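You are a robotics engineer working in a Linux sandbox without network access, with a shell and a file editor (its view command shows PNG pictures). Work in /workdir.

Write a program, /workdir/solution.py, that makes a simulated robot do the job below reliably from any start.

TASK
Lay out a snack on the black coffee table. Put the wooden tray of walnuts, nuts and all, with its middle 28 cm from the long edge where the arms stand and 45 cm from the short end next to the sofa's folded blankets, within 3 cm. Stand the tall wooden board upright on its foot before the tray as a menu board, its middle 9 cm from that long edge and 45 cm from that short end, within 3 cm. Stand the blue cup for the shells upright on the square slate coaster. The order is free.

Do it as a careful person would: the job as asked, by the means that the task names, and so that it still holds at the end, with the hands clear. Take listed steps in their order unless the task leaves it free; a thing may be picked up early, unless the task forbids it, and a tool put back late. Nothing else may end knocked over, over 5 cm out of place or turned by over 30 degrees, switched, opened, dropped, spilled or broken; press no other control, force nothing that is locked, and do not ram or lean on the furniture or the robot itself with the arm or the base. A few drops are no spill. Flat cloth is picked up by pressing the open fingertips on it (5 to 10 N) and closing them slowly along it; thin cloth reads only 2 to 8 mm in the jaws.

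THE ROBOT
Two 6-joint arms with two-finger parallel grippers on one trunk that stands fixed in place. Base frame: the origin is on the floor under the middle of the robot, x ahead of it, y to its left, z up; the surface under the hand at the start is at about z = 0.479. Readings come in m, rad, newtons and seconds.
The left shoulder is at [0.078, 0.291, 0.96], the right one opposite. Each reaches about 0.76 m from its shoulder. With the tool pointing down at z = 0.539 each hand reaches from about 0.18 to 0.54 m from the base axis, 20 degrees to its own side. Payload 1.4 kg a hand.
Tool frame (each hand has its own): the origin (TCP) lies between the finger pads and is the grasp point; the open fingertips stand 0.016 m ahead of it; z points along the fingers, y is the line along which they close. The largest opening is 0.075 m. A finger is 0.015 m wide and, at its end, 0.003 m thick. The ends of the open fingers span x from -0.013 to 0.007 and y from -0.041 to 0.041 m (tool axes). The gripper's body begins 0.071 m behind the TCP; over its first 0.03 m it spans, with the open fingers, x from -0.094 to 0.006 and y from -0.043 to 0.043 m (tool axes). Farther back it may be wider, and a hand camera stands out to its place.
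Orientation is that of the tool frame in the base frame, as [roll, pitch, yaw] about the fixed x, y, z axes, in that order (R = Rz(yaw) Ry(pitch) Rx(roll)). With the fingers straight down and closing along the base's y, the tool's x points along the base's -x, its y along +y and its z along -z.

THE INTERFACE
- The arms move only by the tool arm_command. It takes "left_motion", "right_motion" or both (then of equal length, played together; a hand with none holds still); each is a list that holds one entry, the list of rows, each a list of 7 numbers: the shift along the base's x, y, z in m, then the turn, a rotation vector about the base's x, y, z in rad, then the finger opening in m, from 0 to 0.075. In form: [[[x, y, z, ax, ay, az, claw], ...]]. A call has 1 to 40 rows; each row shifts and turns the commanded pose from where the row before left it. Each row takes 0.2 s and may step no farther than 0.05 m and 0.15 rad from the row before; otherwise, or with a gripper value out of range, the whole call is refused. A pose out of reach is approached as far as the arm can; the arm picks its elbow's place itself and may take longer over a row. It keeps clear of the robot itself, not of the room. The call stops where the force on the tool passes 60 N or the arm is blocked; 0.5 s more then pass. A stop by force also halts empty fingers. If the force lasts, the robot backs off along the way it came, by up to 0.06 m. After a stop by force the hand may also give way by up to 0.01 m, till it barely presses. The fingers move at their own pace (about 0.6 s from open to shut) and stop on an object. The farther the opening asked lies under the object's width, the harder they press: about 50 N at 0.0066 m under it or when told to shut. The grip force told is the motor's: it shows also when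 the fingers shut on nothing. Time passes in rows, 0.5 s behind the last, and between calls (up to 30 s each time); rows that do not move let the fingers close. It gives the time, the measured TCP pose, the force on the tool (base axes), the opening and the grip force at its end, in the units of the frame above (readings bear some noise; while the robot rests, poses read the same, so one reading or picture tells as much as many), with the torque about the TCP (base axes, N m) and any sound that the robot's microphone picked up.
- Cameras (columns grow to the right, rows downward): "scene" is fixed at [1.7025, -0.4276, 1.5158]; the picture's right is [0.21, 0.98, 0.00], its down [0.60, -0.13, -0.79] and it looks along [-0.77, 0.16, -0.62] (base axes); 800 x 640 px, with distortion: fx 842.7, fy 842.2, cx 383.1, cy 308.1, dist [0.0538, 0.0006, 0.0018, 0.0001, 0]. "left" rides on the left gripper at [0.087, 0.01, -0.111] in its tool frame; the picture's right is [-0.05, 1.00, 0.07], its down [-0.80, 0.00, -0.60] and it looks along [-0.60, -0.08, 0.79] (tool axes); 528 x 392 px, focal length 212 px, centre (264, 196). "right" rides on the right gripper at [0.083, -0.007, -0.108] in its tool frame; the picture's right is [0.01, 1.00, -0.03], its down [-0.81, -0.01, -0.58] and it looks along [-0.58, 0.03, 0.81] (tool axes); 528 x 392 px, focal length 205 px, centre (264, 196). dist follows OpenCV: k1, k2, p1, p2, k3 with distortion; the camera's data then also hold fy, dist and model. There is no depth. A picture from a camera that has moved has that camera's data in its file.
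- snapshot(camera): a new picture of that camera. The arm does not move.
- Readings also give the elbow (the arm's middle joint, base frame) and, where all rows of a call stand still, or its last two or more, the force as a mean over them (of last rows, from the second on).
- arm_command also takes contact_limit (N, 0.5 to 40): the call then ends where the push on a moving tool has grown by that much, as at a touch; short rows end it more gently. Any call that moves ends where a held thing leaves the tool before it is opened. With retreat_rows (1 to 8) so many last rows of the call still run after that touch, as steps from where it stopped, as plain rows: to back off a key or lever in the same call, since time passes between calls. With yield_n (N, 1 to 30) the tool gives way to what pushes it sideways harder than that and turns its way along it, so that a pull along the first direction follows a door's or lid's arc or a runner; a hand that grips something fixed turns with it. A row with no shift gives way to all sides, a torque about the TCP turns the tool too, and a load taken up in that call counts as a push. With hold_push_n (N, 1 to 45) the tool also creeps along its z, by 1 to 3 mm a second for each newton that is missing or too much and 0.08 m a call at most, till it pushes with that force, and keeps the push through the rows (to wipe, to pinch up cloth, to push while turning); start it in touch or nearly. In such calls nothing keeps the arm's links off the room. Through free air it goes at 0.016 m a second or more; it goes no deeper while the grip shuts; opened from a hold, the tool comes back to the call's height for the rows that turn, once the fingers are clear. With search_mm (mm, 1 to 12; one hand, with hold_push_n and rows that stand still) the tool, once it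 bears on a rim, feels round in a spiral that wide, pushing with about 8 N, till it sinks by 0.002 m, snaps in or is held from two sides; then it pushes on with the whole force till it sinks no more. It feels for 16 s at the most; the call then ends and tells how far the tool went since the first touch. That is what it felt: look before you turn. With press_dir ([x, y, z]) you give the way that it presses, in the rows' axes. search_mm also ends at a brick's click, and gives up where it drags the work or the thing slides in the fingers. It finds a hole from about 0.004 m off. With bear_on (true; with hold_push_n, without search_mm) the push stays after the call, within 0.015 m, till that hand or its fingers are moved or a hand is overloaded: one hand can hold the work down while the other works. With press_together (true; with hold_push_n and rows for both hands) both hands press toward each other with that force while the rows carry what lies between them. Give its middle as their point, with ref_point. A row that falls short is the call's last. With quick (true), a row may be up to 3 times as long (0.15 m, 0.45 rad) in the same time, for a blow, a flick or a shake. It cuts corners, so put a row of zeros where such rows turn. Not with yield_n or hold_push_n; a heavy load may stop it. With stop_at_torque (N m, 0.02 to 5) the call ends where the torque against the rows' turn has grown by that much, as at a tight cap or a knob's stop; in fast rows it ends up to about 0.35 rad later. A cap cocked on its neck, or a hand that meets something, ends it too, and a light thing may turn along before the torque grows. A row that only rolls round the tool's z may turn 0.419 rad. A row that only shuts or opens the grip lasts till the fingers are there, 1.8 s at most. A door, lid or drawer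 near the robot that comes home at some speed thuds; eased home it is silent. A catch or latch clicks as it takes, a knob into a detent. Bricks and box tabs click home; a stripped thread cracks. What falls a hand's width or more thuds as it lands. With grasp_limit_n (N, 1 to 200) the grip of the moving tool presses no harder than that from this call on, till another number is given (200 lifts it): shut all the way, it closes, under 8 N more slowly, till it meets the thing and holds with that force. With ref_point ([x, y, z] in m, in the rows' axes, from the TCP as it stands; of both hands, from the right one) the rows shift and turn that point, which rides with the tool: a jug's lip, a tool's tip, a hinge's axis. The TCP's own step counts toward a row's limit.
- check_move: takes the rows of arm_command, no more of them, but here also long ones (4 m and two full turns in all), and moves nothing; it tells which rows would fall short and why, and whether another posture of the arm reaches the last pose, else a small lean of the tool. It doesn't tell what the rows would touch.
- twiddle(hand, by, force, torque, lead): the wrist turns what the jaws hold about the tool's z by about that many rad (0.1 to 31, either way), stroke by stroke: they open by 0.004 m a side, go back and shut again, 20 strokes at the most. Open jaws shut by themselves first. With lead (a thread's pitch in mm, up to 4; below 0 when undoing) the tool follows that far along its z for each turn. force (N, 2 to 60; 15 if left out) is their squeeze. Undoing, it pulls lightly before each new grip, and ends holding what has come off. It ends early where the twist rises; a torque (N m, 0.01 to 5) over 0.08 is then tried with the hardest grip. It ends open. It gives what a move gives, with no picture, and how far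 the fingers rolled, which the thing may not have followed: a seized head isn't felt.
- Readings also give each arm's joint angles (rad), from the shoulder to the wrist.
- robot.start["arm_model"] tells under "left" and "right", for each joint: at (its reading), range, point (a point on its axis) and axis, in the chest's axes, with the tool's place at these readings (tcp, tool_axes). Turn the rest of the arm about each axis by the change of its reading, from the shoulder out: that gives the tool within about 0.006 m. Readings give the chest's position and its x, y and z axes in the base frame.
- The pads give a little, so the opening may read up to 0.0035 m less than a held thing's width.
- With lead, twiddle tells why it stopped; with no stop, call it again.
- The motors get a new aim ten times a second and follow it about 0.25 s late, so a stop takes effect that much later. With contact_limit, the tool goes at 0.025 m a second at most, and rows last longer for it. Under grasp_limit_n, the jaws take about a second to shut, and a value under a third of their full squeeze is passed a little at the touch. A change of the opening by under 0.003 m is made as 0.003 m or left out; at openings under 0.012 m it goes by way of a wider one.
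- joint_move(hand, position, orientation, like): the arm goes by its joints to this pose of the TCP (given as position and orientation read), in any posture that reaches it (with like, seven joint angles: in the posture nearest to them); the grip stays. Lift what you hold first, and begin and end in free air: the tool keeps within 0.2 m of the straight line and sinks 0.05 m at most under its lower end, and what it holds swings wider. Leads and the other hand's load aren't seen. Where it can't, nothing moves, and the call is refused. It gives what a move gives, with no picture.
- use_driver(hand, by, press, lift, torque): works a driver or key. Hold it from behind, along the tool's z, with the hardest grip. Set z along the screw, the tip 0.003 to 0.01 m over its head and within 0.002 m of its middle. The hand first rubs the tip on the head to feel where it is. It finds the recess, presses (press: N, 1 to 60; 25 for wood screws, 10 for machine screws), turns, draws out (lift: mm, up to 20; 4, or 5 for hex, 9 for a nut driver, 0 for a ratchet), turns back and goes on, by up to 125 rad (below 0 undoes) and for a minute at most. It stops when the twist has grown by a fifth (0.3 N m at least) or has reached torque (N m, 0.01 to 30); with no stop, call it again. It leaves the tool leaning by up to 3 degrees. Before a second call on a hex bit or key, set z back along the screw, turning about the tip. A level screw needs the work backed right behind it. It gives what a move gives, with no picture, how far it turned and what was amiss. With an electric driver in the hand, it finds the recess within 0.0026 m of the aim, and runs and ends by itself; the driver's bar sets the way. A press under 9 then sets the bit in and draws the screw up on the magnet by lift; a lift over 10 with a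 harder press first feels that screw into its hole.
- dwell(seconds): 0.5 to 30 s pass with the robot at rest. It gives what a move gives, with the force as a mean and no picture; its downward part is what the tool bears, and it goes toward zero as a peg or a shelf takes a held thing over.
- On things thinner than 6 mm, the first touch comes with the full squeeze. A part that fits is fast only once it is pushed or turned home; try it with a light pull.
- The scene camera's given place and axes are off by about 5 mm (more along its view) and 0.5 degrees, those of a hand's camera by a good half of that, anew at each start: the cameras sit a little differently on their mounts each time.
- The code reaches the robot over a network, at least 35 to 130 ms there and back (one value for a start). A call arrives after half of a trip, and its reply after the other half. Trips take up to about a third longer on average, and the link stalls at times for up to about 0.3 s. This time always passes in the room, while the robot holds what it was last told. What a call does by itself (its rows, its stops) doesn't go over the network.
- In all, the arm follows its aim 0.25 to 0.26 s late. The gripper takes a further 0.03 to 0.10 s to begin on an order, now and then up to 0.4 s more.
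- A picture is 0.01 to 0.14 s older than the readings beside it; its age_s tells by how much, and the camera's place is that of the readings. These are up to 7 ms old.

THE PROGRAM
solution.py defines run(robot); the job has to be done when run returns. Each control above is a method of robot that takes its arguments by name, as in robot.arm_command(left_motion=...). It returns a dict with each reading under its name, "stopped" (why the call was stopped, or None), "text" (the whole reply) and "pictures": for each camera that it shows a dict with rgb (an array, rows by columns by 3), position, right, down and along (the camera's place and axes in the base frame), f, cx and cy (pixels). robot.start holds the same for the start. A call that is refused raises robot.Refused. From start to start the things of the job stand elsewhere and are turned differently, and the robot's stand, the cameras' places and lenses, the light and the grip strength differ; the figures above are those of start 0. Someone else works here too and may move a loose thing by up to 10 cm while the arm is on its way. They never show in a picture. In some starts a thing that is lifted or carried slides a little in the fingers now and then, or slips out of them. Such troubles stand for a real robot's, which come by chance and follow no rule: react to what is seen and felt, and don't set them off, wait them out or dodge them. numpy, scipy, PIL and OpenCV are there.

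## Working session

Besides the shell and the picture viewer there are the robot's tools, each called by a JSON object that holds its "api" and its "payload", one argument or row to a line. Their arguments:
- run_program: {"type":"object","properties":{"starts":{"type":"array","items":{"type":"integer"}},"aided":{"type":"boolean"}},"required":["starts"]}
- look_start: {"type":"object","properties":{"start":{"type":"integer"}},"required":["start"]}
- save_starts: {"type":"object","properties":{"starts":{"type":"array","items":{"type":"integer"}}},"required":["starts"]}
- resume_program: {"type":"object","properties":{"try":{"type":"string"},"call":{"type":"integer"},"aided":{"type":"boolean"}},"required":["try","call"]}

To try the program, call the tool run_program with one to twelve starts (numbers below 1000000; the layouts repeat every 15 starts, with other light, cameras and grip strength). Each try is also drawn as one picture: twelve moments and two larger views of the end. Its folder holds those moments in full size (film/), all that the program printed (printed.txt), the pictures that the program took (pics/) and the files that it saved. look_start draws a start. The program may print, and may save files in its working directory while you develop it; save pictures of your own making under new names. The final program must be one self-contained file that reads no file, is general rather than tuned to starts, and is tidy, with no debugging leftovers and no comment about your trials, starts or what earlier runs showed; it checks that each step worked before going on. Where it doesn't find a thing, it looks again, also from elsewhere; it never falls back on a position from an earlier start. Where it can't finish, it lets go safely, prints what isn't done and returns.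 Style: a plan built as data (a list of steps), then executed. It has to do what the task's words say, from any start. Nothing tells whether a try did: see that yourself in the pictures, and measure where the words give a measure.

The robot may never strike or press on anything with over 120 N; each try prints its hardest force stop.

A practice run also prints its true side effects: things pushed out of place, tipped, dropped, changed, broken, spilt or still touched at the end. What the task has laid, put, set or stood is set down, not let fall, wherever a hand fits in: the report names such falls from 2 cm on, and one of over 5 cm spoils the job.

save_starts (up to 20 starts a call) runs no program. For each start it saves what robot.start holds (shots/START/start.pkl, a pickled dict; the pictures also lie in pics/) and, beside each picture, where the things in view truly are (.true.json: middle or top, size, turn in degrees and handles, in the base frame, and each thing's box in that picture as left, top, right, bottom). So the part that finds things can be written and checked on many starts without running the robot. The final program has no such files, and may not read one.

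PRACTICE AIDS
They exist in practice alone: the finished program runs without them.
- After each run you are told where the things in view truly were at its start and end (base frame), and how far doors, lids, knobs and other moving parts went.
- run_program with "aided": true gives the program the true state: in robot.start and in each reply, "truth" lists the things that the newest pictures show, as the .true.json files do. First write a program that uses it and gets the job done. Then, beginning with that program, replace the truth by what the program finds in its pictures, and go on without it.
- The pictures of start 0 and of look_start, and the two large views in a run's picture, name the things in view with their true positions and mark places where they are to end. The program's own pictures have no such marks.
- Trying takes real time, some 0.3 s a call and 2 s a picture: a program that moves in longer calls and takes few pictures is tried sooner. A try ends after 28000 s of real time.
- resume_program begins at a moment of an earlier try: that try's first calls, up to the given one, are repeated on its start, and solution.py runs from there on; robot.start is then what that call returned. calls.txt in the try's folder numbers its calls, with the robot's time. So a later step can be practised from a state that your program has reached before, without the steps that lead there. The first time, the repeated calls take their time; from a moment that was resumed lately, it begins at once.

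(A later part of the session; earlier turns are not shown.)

```bash
cd /workdir && cat dev/p1_base.py dev/p2_view.py
```

```text
"""Lays out a snack on the coffee table: the nut tray, the menu board and the cup for the shells.

The scene camera finds the table and the things on it by fitting their outlines. The hand cameras
tell where the fingers truly are before each grasp and each set-down.
"""
import contextlib
import copy
import itertools
from dataclasses import dataclass, replace

import cv2
import numpy as np
from scipy import ndimage
from scipy.spatial.transform import Rotation

UP = np.array([0.0, 0.0, 1.0])
DEG = np.pi / 180

TABLE_HALF = np.array([0.355, 0.6])     # half the top, across and along
TABLE_SEAMS = (-0.1775, 0.0, 0.1775)    # joints between its planks
LEG_OVERHANG = 0.005                    # the legs' tops stand out beyond the planks
TABLE_Z_ROUGHLY = 0.48


# ---------------------------------------------------------------- geometry

def turn(vector):
    return Rotation.from_rotvec(vector).as_matrix()


def turn_vector(matrix):
    return Rotation.from_matrix(matrix).as_rotvec()


def wrap(angle, period=2 * np.pi):
    return (angle + period / 2) % period - period / 2


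def ramp(value, low, high):
    return np.clip((value - low) / (high - low), 0.0, 1.0)


def length(vectors):
    return np.linalg.norm(vectors, axis=-1)


class Pose:
    """A rigid motion. `pose(points)` maps points out of its frame, `a @ b` chains two."""

    def __init__(self, pos=(0.0, 0.0, 0.0), rot=np.eye(3)):
        self.pos = np.array(pos, float)
        self.rot = np.array(rot, float)

    @staticmethod
    def level(x, y, z, yaw):
        return Pose((x, y, z), turn(UP * yaw))

    def __call__(self, points):
        return np.asarray(points) @ self.rot.T + self.pos

    def __matmul__(self, other):
        return Pose(self(other.pos), self.rot @ other.rot)

    def inverse(self):
        return Pose(-self.pos @ self.rot, self.rot.T)

    def shifted(self, by):
        return Pose(self.pos + by, self.rot)

    def toward(self, other, share):
        rot = turn(share * turn_vector(other.rot @ self.rot.T)) @ self.rot
        return Pose(self.pos + share * (other.pos - self.pos), rot)

    def gap(self, other):
        """Distance and angle to another pose."""
        return length(other.pos - self.pos), length(turn_vector(other.rot @ self.rot.T))

    @property
    def yaw(self):
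        return np.arctan2(self.rot[1, 0], self.rot[0, 0])

    @property
    def tilt(self):
        return np.arccos(np.clip(self.rot[2, 2], -1, 1))


def nudge(six, pivot):
    """The motion that turns by six[3:] about the pivot and then shifts by six[:3]."""
    rot = turn(six[3:6])
    return Pose(pivot - rot @ pivot + six[:3], rot)


# ---------------------------------------------------------------- pictures

class View:
    """A picture together with the camera that took it."""

    def __init__(self, picture):
        self.rgb = np.ascontiguousarray(picture["rgb"], np.uint8)
        axes = np.column_stack([picture[key] for key in ("right", "down", "along")])
        self.pose = Pose(picture["position"], Rotation.from_matrix(axes).as_matrix())
        self.focal = np.array([picture["f"], picture.get("fy", picture["f"])], float)
        self.centre = np.array([picture["cx"], picture["cy"]], float) - 0.5
        self.dist = np.array(picture.get("dist", np.zeros(5)), float)
        self.free = np.ones(self.rgb.shape[:2], np.float32)     # 0 where the robot hides the room

        smooth = cv2.GaussianBlur(self.rgb.astype(np.float32), (0, 0), 0.7)
        self.tone = np.sqrt(smooth + 4)
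        balanced = self._balanced(smooth)
        hue, sat, val = cv2.split(cv2.cvtColor(balanced, cv2.COLOR_RGB2HSV))
        chroma = sat * val
        red, green, blue = cv2.split(np.log(balanced + 12))
        self.sheen = 14 * (green - 0.35 * red - 0.65 * blue) + 0.35 * self.tone.mean(2)     # slate has more than planks
        slope = length(np.concatenate(np.gradient(self.tone, axis=(0, 1)), 2))
        usual = cv2.medianBlur(np.clip(100 * slope, 0, 255).astype(np.uint8), 9).astype(np.float32) / 100
        self.patterned = ramp(usual, 0.22, 0.42)
        self.sharp = ramp(cv2.dilate(slope, None) - 1.5 * usual, 0.1, 0.5)
        grey = np.maximum(ramp(sat, 0.3, 0.14), ramp(chroma, 14, 7))
        self.colour = {
            "wood": ramp(abs(wrap(hue - 30, 360)), 34, 24) * ramp(sat, 0.2, 0.38) * ramp(chroma, 10, 22),
            "blue": ramp(abs(hue - 212), 40, 25) * ramp(sat, 0.24, 0.4) * ramp(chroma, 7, 16),
            "slate": ramp(sat, 0.4, 0.28) * ramp(val, 25, 45),
            "grey": grey,
            "plain": grey * (1 - self.patterned),
        }

    @staticmethod
    def _balanced(image):
        """Takes out the colour cast, judged by the many grey surfaces of the room."""
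        pixels = image[::4, ::4].reshape(-1, 3)
        logs = np.log(pixels[(pixels.min(1) > 25) & (pixels.max(1) < 230)])
        if len(logs) < 100:
            return image
        tints = logs - logs.mean(1, keepdims=True)
        cast = np.zeros(3)
        for width in (0.15, 0.1, 0.07, 0.05, 0.04):
            weight = np.exp(-0.5 * (length(tints - cast) / width) ** 2) + 1e-9
            cast = weight @ tints / weight.sum()
        return (image * np.exp(-cast)).astype(np.float32)

    def moved(self, motion):
        view = copy.copy(self)
        view.pose = motion @ self.pose
        return view

    def project(self, points):
        local = (np.asarray(points) - self.pose.pos) @ self.pose.rot
        depth = np.maximum(local[..., 2], 1e-3)
        x, y = local[..., 0] / depth, local[..., 1] / depth
        if self.dist.any():
            k1, k2, p1, p2, k3 = self.dist
            r2 = np.minimum(x * x + y * y, 2.0)
            radial = 1 + r2 * (k1 + r2 * (k2 + r2 * k3))
            x, y = (x * radial + 2 * p1 * x * y + p2 * (r2 + 2 * x * x),
                    y * radial + 2 * p2 * x * y + p1 * (r2 + 2 * y * y))
        return np.stack([x, y], -1) * self.focal + self.centre

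    @staticmethod
    def at(image, pixels):
        """The image's values at a 2-D array of pixel places; 0 outside it."""
        places = np.clip(pixels, -1e4, 1e4).astype(np.float32)
        return cv2.remap(image, places, None, cv2.INTER_LINEAR, borderMode=cv2.BORDER_CONSTANT)

    def plan(self, frame, us, vs, height=0.0):
        """Pixel places of a level grid in the given frame: the picture as seen from above."""
        u, v = np.meshgrid(us, vs, indexing="ij")
        return self.project(frame(np.stack([u, v, np.full_like(u, height)], -1)))

    def outline(self, points):
        pixels = np.clip(self.project(points), -4000, 4000)
        return cv2.convexHull(np.round(pixels).astype(np.int32))

    def without(self, solids):
        """The same view with what lies behind these convex solids marked as hidden."""
        view = copy.copy(self)
        view.free = self.free.copy()
        for points in solids:
            cv2.fillConvexPoly(view.free, self.outline(points), 0.0)
        return view


@dataclass
class Edge:
    """A straight edge between two corners of a model; what it bounds lies to its right."""
    a: int
    b: int
    look: str       # a colour, "table", "seam" (a thin line), "hollow" (darker within) or "crease" (any step)


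def edge_evidence(view, pixels, normal, look, reach):
    """How well each place beside the pixels shows an edge: (offsets, evidence, is in sight)."""
    offsets = np.arange(-2 * reach - 6, 2 * reach + 7) / 2
    places = pixels[:, None] + offsets[:, None] * normal

    def beside(values, half_pixels):
        return values[:, 6 + half_pixels:len(offsets) - 6 + half_pixels]

    tone = view.at(view.tone, places)
    free = view.at(view.free, places) > 0.99
    free = beside(free, -4) & beside(free, 4)
    if look in ("seam", "table", "slate"):
        tone = ndimage.uniform_filter1d(tone, 5, axis=0, mode="nearest")
        grey = view.at(view.colour["grey"], places)
    if look == "seam":
        light = tone.mean(2)
        step = np.maximum(np.minimum(beside(light, -4), beside(light, 4)) - beside(light, 0), 0)
        evidence = step / (step + 0.25) * beside(grey, -6) * beside(grey, 6)
    elif look == "table":
        step = length(beside(tone, 2) - beside(tone, -2))
        rough = length(beside(tone, -3) - beside(tone, -6))
        evidence = step / (step + 0.7 + 2 * rough) * beside(grey, -6)
    elif look == "slate":
        rough = length(beside(tone, -3) - beside(tone, -6))
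        step = np.maximum(length(beside(tone, 2) - beside(tone, -2)) - 2 * rough, 0)
        evidence = step / (step + 0.8) * beside(view.at(view.colour[look], places), -4)
    elif look == "hollow":
        step = np.maximum((beside(tone, 2) - beside(tone, -2)).mean(2), 0)
        evidence = step / (step + 0.6) * (0.4 + 0.6 * beside(view.at(view.colour["blue"], places), 2))
    else:
        step = length(beside(tone, 2) - beside(tone, -2))
        evidence = step / (step + 1.5)
        if look != "crease":
            colour = view.at(view.colour[look], places)
            evidence *= np.maximum(beside(colour, -3), beside(colour, -6))
            evidence *= 1 - 0.7 * np.minimum(beside(colour, 3), beside(colour, 6))
    return offsets[6:-6], evidence * free, free[:, 2 * reach]


def match_edge(view, corners, edge, reach):
    """Finds the straight line in the picture, within `reach` pixels, that shows a model's edge.

    Gives, for each sample along the edge that is in sight: its share of the way from a to b,
    the pixel found for it, the edge's normal and the evidence.
    """
    a, b = corners[edge.a], corners[edge.b]
    shares = np.linspace(0, 1, 100)
    pixels = view.project(a + shares[:, None] * (b - a))
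    shown = np.all((pixels > 2) & (pixels < np.array(view.rgb.shape[1::-1]) - 3), axis=1)
    if shown.sum() < 2:
        return None
    shares, pixels = shares[shown], pixels[shown]
    way = length(pixels - pixels[0])
    if way[-1] < 1.5:
        return None
    count = int(np.clip(way[-1] / 3, 1, 120))
    along = (np.arange(count) + 0.5) / count
    shares = np.interp(along * way[-1], way, shares)
    dx, dy = (pixels[-1] - pixels[0]) / way[-1]
    normal = np.array([dy, -dx])
    pixels = view.project(a + shares[:, None] * (b - a))
    offsets, evidence, in_sight = edge_evidence(view, pixels, normal, edge.look, reach)
    if not in_sight.any():
        return None

    first, last = np.indices((len(offsets),) * 2).reshape(2, -1)
    gentle = abs(first - last) <= 0.4 * way[-1]
    lines = np.rint(first[gentle, None] + (last - first)[gentle, None] * along).astype(int)
    samples = np.arange(count)
    favoured = evidence * np.exp(-0.5 * (offsets / (1.3 * reach)) ** 2)
    line = lines[favoured[samples, lines].sum(1).argmax()]
    near = np.clip(line[:, None] + np.arange(-2, 3), 0, len(offsets) - 1)
    peak = evidence[samples[:, None], near] ** 6 + 1e-12
    found = (peak * offsets[near]).sum(1) / peak.sum(1)
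    return (shares[in_sight], (pixels + found[:, None] * normal)[in_sight],
            np.tile(normal, (in_sight.sum(), 1)), evidence[samples, line][in_sight])


def fit_edges(view, corners_at, edges_at, spread, reaches):
    """Fits a model to a picture. Its parameters start at zero and are trusted to within `spread`.

    corners_at(x) gives the model's corners and edges_at(x) the edges to be seen between them.
    Gives the parameters, the mean evidence along the fitted edges and the number of samples.
    """
    spread = np.asarray(spread, float)
    loose = np.flatnonzero(spread)
    x = np.zeros(len(spread))
    for reach in reaches:
        corners = corners_at(x)
        matches = [(edge, match_edge(view, corners, edge, reach)) for edge in edges_at(x)]
        matches = [(edge, match) for edge, match in matches if match]
        if not matches:
            return x, 0.0, 0
        share, target, normal, evidence = map(np.concatenate, zip(*(m for _, m in matches)))
        a, b = np.repeat([(edge.a, edge.b) for edge, _ in matches], [len(m[0]) for _, m in matches], axis=0).T

        def misses(values):
            points = corners_at(values)
            points = points[a] + share[:, None] * (points[b] - points[a])
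            return ((view.project(points) - target) * normal).sum(1)

        for tolerance in (reach, reach / 3, max(reach / 6, 0.7)):
            miss = misses(x)
            slopes = np.column_stack([(misses(x + 0.01 * step) - miss) / 0.01
                                      for step in np.diag(spread)[loose]])
            trust = 0.3 * evidence / (1 + (miss / tolerance) ** 2) ** 2
            weighted = slopes.T * trust
            x[loose] -= spread[loose] * np.linalg.solve(weighted @ slopes + np.eye(len(loose)),
                                                        weighted @ miss + x[loose] / spread[loose])
    return x, float(np.mean(evidence * np.exp(-0.5 * (misses(x) / 1.2) ** 2))), len(evidence)


# ---------------------------------------------------------------- the table

def table_model():
    """Corners and edges of the top. Table frame: x away from the robot, y toward the blankets."""
    u, v = TABLE_HALF
    corners = [(-u, -v, 0), (-u, v, 0), (u, v, 0), (u, -v, 0)]
    edges = [Edge(k, (k + 1) % 4, "table") for k in range(4)]
    for seam in TABLE_SEAMS:
        edges.append(Edge(len(corners), len(corners) + 1, "seam"))
        corners += [(seam, -v, 0), (seam, v, 0)]
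    return np.array(corners, float), edges


def table_middles(view, frame, axis):
    """Where along one axis of the frame the table's middle may lie: (score, offset), best first."""
    cell = 0.003
    offsets = np.arange(-TABLE_HALF[axis] - 0.3, TABLE_HALF[axis] + 0.3, cell)
    breadth = np.arange(-0.9, 0.9, 0.02) * TABLE_HALF[1 - axis]
    places = view.plan(frame, breadth, offsets).swapaxes(0, 1) if axis else view.plan(frame, offsets, breadth)
    tone = cv2.blur(view.at(view.tone, places), (7, 1))
    plain = view.at(view.colour["plain"], places)

    step = length(np.roll(tone, 1, 0) - np.roll(tone, -1, 0))
    step = ndimage.maximum_filter1d(step / (step + 1.0), 4, axis=0)
    band = ndimage.uniform_filter1d(plain, 13, axis=0, mode="nearest")
    before, after = np.roll(band, 9, 0), np.roll(band, -9, 0)
    half = round(TABLE_HALF[axis] / cell)
    middles = np.arange(half + 15, len(offsets) - half - 15)
    score = ((step * after + 0.3 * (after - before)).mean(1)[middles - half]
             + (step * before + 0.3 * (before - after)).mean(1)[middles + half])
    if axis == 0:
        light = tone.mean(2)
        dip = np.maximum(np.minimum(np.roll(light, 2, 0), np.roll(light, -2, 0)) - light, 0)
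        dip = (ndimage.maximum_filter1d(dip / (dip + 0.25), 4, axis=0) * before * after).mean(1)
        score += 2 * sum(dip[middles + round(seam / cell)] for seam in TABLE_SEAMS)
    peaks = np.flatnonzero(score == ndimage.maximum_filter1d(score, 9))
    return sorted(zip(score[peaks], offsets[middles[peaks]]), reverse=True)


def fit_table(view, guess, with_ends):
    """The table's pose, the view with its camera set level with the table, and the evidence."""
    corners, edges = table_model()
    if not with_ends:
        edges = [edge for edge in edges if corners[edge.a, 0] == corners[edge.b, 0]]

    def poses(x):
        table = Pose.level(*(guess.pos + x[:3]), guess.yaw + x[3])
        return table, nudge(np.array([0, 0, 0, x[4], x[5], 0]), view.pose.pos)

    def corners_at(x):
        table, levelling = poses(x)
        return (levelling.inverse() @ table)(corners)

    x, evidence, _ = fit_edges(view, corners_at, lambda x: edges,
                               [0.05, 0.05, 0.015, 0.05, 0.01, 0.01], (6, 3, 2))
    table, levelling = poses(x)
    return table, view.moved(levelling), evidence


def find_table(view):
    """The table's pose and the levelled view, or None. The long lines come first, then the ends."""
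    guesses = []
    for height in TABLE_Z_ROUGHLY + np.array([-0.03, -0.015, 0, 0.015, 0.03]):
        frames = [Pose.level(0.62, -0.1, height, yaw) for yaw in np.arange(-15, 16) * DEG]
        scored = [(score, frame @ Pose((u, 0, 0))) for frame in frames
                  for score, u in table_middles(view, frame, 0)[:2]]
        guesses += [guess for _, guess in sorted(scored, key=lambda pair: -pair[0])[:3]]
    strip, view, _ = max((fit_table(view, guess, with_ends=False) for guess in guesses), key=lambda fit: fit[2])

    results = []
    for _, v in table_middles(view, strip, 1)[:4]:
        for doubt in (-0.01, 0, 0.01):
            table, levelled, evidence = fit_table(view, strip @ Pose((0, v + doubt, 0)), with_ends=True)
            ends = [score for score, offset in table_middles(levelled, table, 1) if abs(offset) < 0.01]
            results.append((max(ends, default=0) + 6 * evidence, table, levelled))
    find_table.dbg = results #DBG
    score, table, levelled = max(results, key=lambda result: result[0])
    return (table, levelled) if score > 2.0 else None
```

```bash
cd /workdir && cat dev/p3_things.py dev/p5_room.py
```

```text
# ---------------------------------------------------------------- the things

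@dataclass(frozen=True)
class Kind:
    colour: str
    size: tuple         # usual extent along the thing's x, y, z
    stretch: tuple      # how far its size may differ: as a whole, then along x, y, z
    period: float       # the turn after which it looks the same; 0 for a round thing
    scales: tuple = (1,)    # the sizes at which it is searched for


KINDS = {
    "box": Kind("wood", (0.251, 0.31, 0.085), (0.06, 0, 0, 0), np.pi, scales=(0.92, 1, 1.08)),
    "tray": Kind("wood", (0.15, 0.2, 0.03), (0.004, 0, 0, 0), np.pi),
    "board": Kind("wood", (0.08, 0.222, 0.358), (0, 0.05, 0.05, 0.05), np.pi),
    "cup": Kind("blue", (0.077, 0.077, 0.087), (0.03, 0, 0, 0), 0),
    "coaster": Kind("slate", (0.094, 0.094, 0.006), (0.03, 0, 0, 0), np.pi / 2),
}

# Shapes, as shares of the thing's size.
CUP_PROFILE = ((0.31, 0.0), (0.42, 0.15), (0.495, 0.34), (0.47, 1.0))       # (radius, height)
CUP_MOUTH = 0.41                                                            # inner radius of the rim
BOARD_PROFILE = ((0.415, 0.0), (0.5, 0.555), (0.28, 1.0))                   # (half width, height)
BOARD_HALF_THICKNESS = 0.118
BOARD_FOOT = (0.365, 0.03)                                                  # half length and height

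TRAY_WALL = 0.006
NUT_RADIUS = 0.016
STRAY = 0.18        # how far from where it was last seen a thing is searched for


def block(half_x, half_y, low, high):
    return np.array([(x, y, z) for z in (low, high)
                     for x, y in ((-half_x, -half_y), (-half_x, half_y), (half_x, half_y), (half_x, -half_y))])


def ring(radius, height, count=20):
    angles = np.arange(count) * 2 * np.pi / count
    return np.column_stack([radius * np.cos(angles), radius * np.sin(angles), np.full(count, height)])


SOLIDS = {      # convex parts of each thing at unit size
    "box": [block(0.5, 0.5, 0, 1)],
    "tray": [block(0.5, 0.5, 0, 1)],
    "coaster": [block(0.5, 0.5, 0, 1)],
    "cup": [np.vstack([ring(radius, height) for radius, height in CUP_PROFILE])],
    "board": [np.vstack([block(BOARD_HALF_THICKNESS, half, z, z)[:4] for half, z in BOARD_PROFILE]),
              *(block(0.25 - BOARD_HALF_THICKNESS / 2, BOARD_FOOT[0], 0, BOARD_FOOT[1])
                + (side * (0.25 + BOARD_HALF_THICKNESS / 2), 0, 0) for side in (-1, 1))],
}
RIMS = {        # the look and the corners of an edge that shows on a thing's top, within its outline
    "cup": ("hollow", ring(CUP_MOUTH, 1)[::-1]),
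    "board": ("crease", SOLIDS["board"][0][-4:]),
    "coaster": ("slate", SOLIDS["coaster"][0][-4:]),
}


@dataclass
class Thing:
    """A thing of the job. Its pose is that of the middle of its underside."""
    name: str
    pose: Pose
    size: np.ndarray
    evidence: float = 0.0

    @property
    def kind(self):
        return KINDS[self.name]

    @property
    def top(self):
        return self.pose(UP * self.size[2])

    def solids(self):
        return [self.pose(solid * self.size) for solid in SOLIDS[self.name]]

    def corners(self):
        rim = RIMS[self.name][1] if self.name in RIMS else np.empty((0, 3))
        return np.vstack([*self.solids(), self.pose(rim * self.size)])

    def at(self, pose):
        return replace(self, pose=pose)

    def distance(self, points):
        """How far the points lie outside it."""
        local = self.pose.inverse()(points)
        nearest = np.inf
        for solid in SOLIDS[self.name]:
            half = np.ptp(solid, axis=0) / 2 * self.size
            beyond = abs(local - solid.min(0) * self.size - half) - half
            if not self.kind.period:
                beyond = np.stack([length(local[..., :2]) - half[0], beyond[..., 2]], -1)
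            nearest = np.minimum(nearest, length(np.maximum(beyond, 0)) + np.minimum(beyond.max(-1), 0))
        return nearest

    def footprint(self):
        """Points round its outline as seen from above, in its own frame."""
        if not self.kind.period:
            return ring(0.5, 0, 12) * self.size
        rectangles = [block(*(abs(solid).max(0) * self.size)[:2], 0, 0)[:4] for solid in SOLIDS[self.name][:2]]
        return np.vstack([np.linspace(a, b, 1 + int(length(b - a) / 0.018), endpoint=False)
                          for corners in rectangles for a, b in zip(corners, np.roll(corners, -1, 0))])

    def varied(self, x):
        """Shifted by x[:3], turned by x[3:6] about its top and stretched by x[6:10]."""
        return replace(self, pose=nudge(x, self.top) @ self.pose, size=self.size * (1 + x[6] + x[7:10]))

    def edges(self, view, first=0):
        """The edges of its outline and rim in the view; its corners are numbered from `first` on."""
        pixels = [view.project(solid).astype(np.float32) for solid in self.solids()]
        hulls = [cv2.convexHull(points) for points in pixels]
        edges = []
        for points, own in zip(pixels, hulls):
            order = cv2.convexHull(points, returnPoints=False).ravel()
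            for a, b in zip(order, np.roll(order, -1)):
                probes = points[a] + np.array([[0.25], [0.75]]) * (points[b] - points[a])
                if not any(cv2.pointPolygonTest(hull, tuple(probe), True) > 0.5
                           for hull in hulls if hull is not own for probe in probes):
                    edges.append(Edge(first + a, first + b, self.kind.colour))
            first += len(points)
        look, rim = RIMS.get(self.name, (None, ()))
        rim = [Edge(first + k, first + (k + 1) % len(rim), look) for k in range(len(rim))]
        return rim if self.name == "coaster" else edges + rim       # its low sides are as dark as the table


def border_probes(name):
    """Pairs of points just inside and just outside a thing's edges, in its own frame."""
    size, pairs = np.array(KINDS[name].size), []

    def add(point, outward, inset=0.007, outset=0.014):
        pairs.append((point - inset * np.array(outward), point + outset * np.array(outward)))

    def add_rectangle(corners, count, outset):
        for a, b in zip(corners, np.roll(corners, -1, 0)):
            for share in (np.arange(count) + 0.5) / count:
                add(a + share * (b - a), np.cross(UP, b - a) / length(b - a), outset / 2, outset)

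    if name == "cup":
        for outward in ring(1, 0, 12):
            for radius, height in CUP_PROFILE:
                add((radius * outward + UP * height) * size, outward)
    elif name == "board":
        add_rectangle(block(0.5, BOARD_FOOT[0], 0, BOARD_FOOT[1])[4:] * size, 3, 0.018)
        for z in (0.15, 0.35, 0.55, 0.75, 0.92):
            half = np.interp(z, *np.array(BOARD_PROFILE).T[::-1]) * size[1]
            for side, face in itertools.product((-1, 1), repeat=2):
                add(np.array([0, side * (half - 0.015), z * size[2]]), (0.8 * face, side, 0), 0, 0.035)
        for y in (-0.03, 0, 0.03):
            add(np.array([0, y, 0.92 * size[2]]), UP, 0, 0.08)
    else:
        add_rectangle(block(0.5, 0.5, 0.5, 0.5)[:4] * size, 6, 0.009 + size[2] / 3)
    return np.array(pairs)


def thing_guesses(view, table, name, near, scale):
    """The poses on the table, near a place if one is given, at which the picture looks most like the thing."""
    kind, cell, pad = KINDS[name], 0.005, 50
    us, vs = (np.arange(-half - pad * cell, half + pad * cell, cell) for half in TABLE_HALF - 0.02)
    probes = scale * border_probes(name)
    layers = np.dstack([view.colour[kind.colour], view.free, view.sheen, view.sharp])
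    plans = {z: cv2.split(view.at(layers, view.plan(table, us, vs, z))) for z in np.unique(probes[..., 2])}

    def beside(point, yaw):
        i, j = pad + np.rint((turn(UP * yaw) @ point)[:2] / cell).astype(int)
        return [layer[i:i + len(us) - 2 * pad, j:j + len(vs) - 2 * pad] for layer in plans[point[2]]]

    yaws = np.arange(0, max(kind.period, 0.01), 7.5 * DEG)
    scores = []
    for yaw in yaws:
        contrast = filled = 0
        for inner, outer in probes:
            (inside, free_in, sheen_in, _), (outside, free_out, sheen_out, _) = beside(inner, yaw), beside(outer, yaw)
            step = 1 - outside
            if name == "coaster":
                on_edge, well_within = (beside(inner + share * (outer - inner), yaw)[3] for share in (1 / 3, -0.8))
                step = (np.clip((sheen_in - sheen_out) / 0.6, -1, 1) * outside + on_edge - well_within) / 2
            contrast = contrast + inside * step * free_in * free_out
            filled = filled + inside * free_in + 0.8 * (1 - free_in)
        scores.append(contrast / len(probes) * (filled / len(probes)) ** 3)
    best, best_yaw = np.max(scores, 0), yaws[np.argmax(scores, 0)]
    if near is not None:
        u, v, _ = table.inverse()(near)
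        best *= np.hypot(us[pad:-pad, None] - u, vs[pad:-pad] - v) < STRAY
    peaks = np.argwhere((best == ndimage.maximum_filter(best, 7)) & (best > max(0.05, 0.5 * best.max())))
    peaks = sorted(peaks, key=lambda peak: -best[tuple(peak)])[:6]
    return [Thing(name, table @ Pose.level(us[i + pad], vs[j + pad], 0, best_yaw[i, j]),
                  np.multiply(scale, kind.size), best[i, j]) for i, j in peaks]


def fit_thing(view, thing, shift=(0.02, 0.02, 0), lean=0.0, yaw=0.15, resize=False, reaches=(7, 4, 2, 2)):
    """The thing with its outline fitted to the picture, and the evidence for it."""
    kind = thing.kind
    spread = [*shift, lean, lean, yaw * bool(kind.period), *np.multiply(kind.stretch, resize)]
    x, evidence, samples = fit_edges(view, lambda x: thing.varied(x).corners(),
                                     lambda x: thing.varied(x).edges(view), spread, reaches)
    thing = thing.varied(x)
    return replace(thing, evidence=evidence * min(1, samples / 15) * likeness(view, thing))


def share_in_sight(view, thing):
    inside = np.zeros_like(view.free)
    for solid in thing.solids():
        cv2.fillConvexPoly(inside, view.outline(solid), 1.0)
    return float((inside * view.free).sum() / (inside.sum() + 1))


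def likeness(view, thing):
    """How much of what is in sight within the thing's outline has its colour, and its nuts if any."""
    inside = view.free - view.without(thing.solids()).free
    share = (inside * view.colour[thing.kind.colour]).sum() / (inside.sum() + 20)
    if thing.name == "tray":
        share *= ramp((inside * view.patterned).sum() / (inside.sum() + 20), -0.1, 0.2)
    return float(share)


def find_thing(view, table, name, near=None):
    """Searches the table for a thing that stands on it; None if the picture shows none."""
    # All over the table, a corner of the book or a patch of glare makes a passable coaster.
    least_contrast, best_score = (0.42, 2.25) if name == "coaster" and near is None else (0.1, 0.0)
    best = None
    find_thing.dbg = [] #DBG
    for scale in KINDS[name].scales:
        for guess in thing_guesses(view, table, name, near, scale):
            thing = fit_thing(view, guess, resize=True, reaches=(9, 6, 4, 2, 2))
            find_thing.dbg.append((guess.evidence, thing)) #DBG
            score = scale * (guess.evidence + 3 * thing.evidence)
            if score > best_score and guess.evidence > least_contrast and thing.evidence > 0.2:
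                best, best_score = thing, score
    return best


def find_nuts(view, tray):
    """The places of the walnuts in the tray's frame, from a close picture of it."""
    cell = 0.002
    us, vs = (np.arange(-half, half, cell) for half in tray.size[:2] / 2 - TRAY_WALL - NUT_RADIUS + 0.004)
    places = np.stack([*np.meshgrid(us, vs, indexing="ij"), np.full((len(us), len(vs)), NUT_RADIUS + 0.005)], -1)
    centres = tray.pose(places)
    sight = centres - view.pose.pos
    aside = np.cross(sight, view.pose.rot[:, 0])
    axes = [way / length(way)[..., None] for way in (aside, np.cross(sight, aside))]
    roundness = 0
    for cos, sin, _ in ring(1, 0, 24):
        pixels = [view.project(centres + radius * (cos * axes[0] + sin * axes[1]))
                  for radius in NUT_RADIUS + np.arange(-3, 4) * 0.0008]
        tones = np.array([view.at(view.tone, circle) for circle in pixels])
        step = length(tones[2:] - tones[:-2]).max(0) * view.at(view.free, pixels[-1])
        roundness = roundness + step / (step + 0.6)
    nuts, enough = [], 0.84 * roundness.max()
    while roundness.max() > enough:
        nuts.append(places.reshape(-1, 3)[roundness.argmax()])
        roundness[length(places - nuts[-1]) < 1.6 * NUT_RADIUS] = 0
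    return np.reshape(nuts, (-1, 3))


# ---------------------------------------------------------------- what is where

class Room:
    """The table and the things on it as last seen, in the frame of the levelled scene camera."""

    def __init__(self, robot, arms):
        self.robot, self.arms = robot, arms
        self.table, self.levelling = None, Pose()
        self.things = {}
        self.missing = set(KINDS)       # not seen yet, or not where they were last seen

    def others(self, *names):
        return [thing for name, thing in self.things.items() if name not in names]

    def moved(self, things):
        """The names of those of these earlier sightings that no longer hold."""
        return [thing.name for thing in things if self.things[thing.name].pose.gap(thing.pose)[0] > 0.02]

    def alone(self, view, name):
        """The view without the things that could hide or be taken for the named one."""
        return view.without([solid for thing in self.others(name, "coaster") for solid in thing.solids()])

    def standing(self, name, pose):
        """The pose of a thing that stands upright at this place: on the table, or the cup on the coaster."""
        height, coaster = self.table.pos[2], self.things.get("coaster")
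        if name == "cup" and coaster and length((pose.pos - coaster.pose.pos)[:2]) < coaster.size[0] / 2:
            height += coaster.size[2]
        return Pose.level(*pose.pos[:2], height, pose.yaw)

    def overview(self):
        view = View(self.robot.snapshot(camera="scene")["pictures"]["scene"]).moved(self.levelling)
        return view.without([solid for arm in self.arms for solid in arm.solids(own_camera=False)])

    def find_table(self):
        """Looks for the table, if need be again with an arm drawn elsewhere."""
        for arm in (None, None, *self.arms):
            if arm:
                arm.swing(100 * DEG * np.sign(arm.hub[1]))
            view = self.overview()
            found = find_table(view)
            if found:
                self.table, levelled = found
                self.levelling = levelled.pose @ view.pose.inverse()
                self.search(levelled)
                return
        raise Trouble("the table is not to be seen")

    def search(self, view):
        """Looks all over the table for the things that have not been seen yet."""
        for name in KINDS:
            thing = name not in self.things and find_thing(self.alone(view, name), self.table, name)
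            if thing:
                self.things[name] = thing
                self.missing.remove(name)
                dbg('found', name, self.table.inverse()(thing.pose.pos) * 1000, thing.size * 1000, thing.evidence) #DBG

    def review(self, view, measure=False, held=None):
        """Checks that each thing is where it was, and searches round there for those that are not."""
        for thing in self.others(held):
            name, own = thing.name, self.alone(view, thing.name)
            in_sight = 1.0 if name in self.missing else share_in_sight(own, thing)
            if in_sight < 0.3:
                continue
            sure = 0.7 * thing.evidence
            seen = fit_thing(own, thing.at(self.standing(name, thing.pose)))
            found = seen.evidence < sure and find_thing(own, self.table, name, thing.pose.pos)
            if seen.evidence < sure: dbg('doubt', name, in_sight, seen.evidence, thing.evidence, found and (self.table.inverse()(found.pose.pos) * 1000, found.evidence)) #DBG
            if found and found.evidence > seen.evidence + 0.08:
                seen = fit_thing(own, thing.at(found.pose))
            if seen.evidence > sure or (seen.evidence > 0.5 * thing.evidence and in_sight > 0.7):
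                self.missing.discard(name)
                if measure or seen.pose.gap(thing.pose)[0] > 0.008:
                    self.things[name] = thing.at(seen.pose)
            elif in_sight > 0.7:
                self.missing.add(name)
                dbg('lost', name) #DBG
        dbg_view('review', view, self) #DBG

    def survey(self, needed=()):
        """With the arms out of the way, measures everything; the hands look for what is needed and missing."""
        def examine(view):
            self.review(view, measure=True)
            self.search(view)

        for arm in self.arms:
            arm.park()
        examine(self.overview())
        for arm, bearing in itertools.product(self.arms, (-25 * DEG, 10 * DEG)):
            if self.missing.isdisjoint(needed):
                return
            bearing *= np.sign(arm.hub[1])
            arm.swing(bearing, Pose(arm.aloft(bearing).pos, pointing(bearing, 0)))
            from_hand = self.locate(arm)
            arm.park()
            examine(self.overview())
            if not self.missing.isdisjoint(needed):
                examine(from_hand)

    def expect(self, names):
        for name in self.missing.intersection(names):
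            raise Trouble(f"the {name} is not to be seen standing on the table")

    def locate(self, arm, view=None, held=None, roughly_known=False):
        """Finds where the hand truly is from its picture of the table, and gives that picture."""
        view = view or arm.look()
        tool = view.pose @ arm.mount.inverse()
        read = arm.reading(tool)
        around = view.without(self.things[held].solids()) if held else view
        marks = [thing for thing in self.others(held, *self.missing)
                 if (view.pose.inverse()(thing.corners())[:, 2] > 0.01).all()]
        table_corners, table_edges = table_model()
        groups = [self.table(table_corners)] + [thing.corners() for thing in marks]
        corners, firsts = np.vstack(groups), np.cumsum([len(group) for group in groups])

        def fit(guess, shift, angle, reaches):
            def motion(x):
                return nudge(x, guess.pos) @ guess @ tool.inverse()

            def edges_at(x):
                moved = view.moved(motion(x))
                return table_edges + [edge for thing, first in zip(marks, firsts) for edge in thing.edges(moved, first)]

            spread = [shift, shift, 0 if held else shift, angle, angle, angle]  # a load hides the clues to height
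            x, evidence, _ = fit_edges(around, lambda x: motion(x).inverse()(corners), edges_at, spread, reaches)
            return evidence, motion(x) @ tool

        if roughly_known:
            fits = [fit(tool, 0.004, 0.02, reaches) for reaches in ((8, 4, 2, 2), (18, 9, 4, 2, 2))]
        else:
            fits = [fit(guess, 0.008, 0.06, reaches) for guess in (tool, read)
                    for reaches in ((30, 20, 12, 6, 3, 2), (14, 8, 4, 2))]
        evidence, true = max(fits, key=lambda pair: pair[0])
        error = np.r_[true.pos - read.pos, turn_vector(true.rot @ read.rot.T)]
        if evidence > 0.17 and length(error[:3]) < 0.05 and length(error[3:]) < 12 * DEG:
            arm.error = error
            view.pose = true @ arm.mount
        dbg_view('loc', view, self); dbg('  loc', error[:3] * 1000, error[3:] / DEG, np.array([100 * f[0] for f in fits])) #DBG
        return view
```

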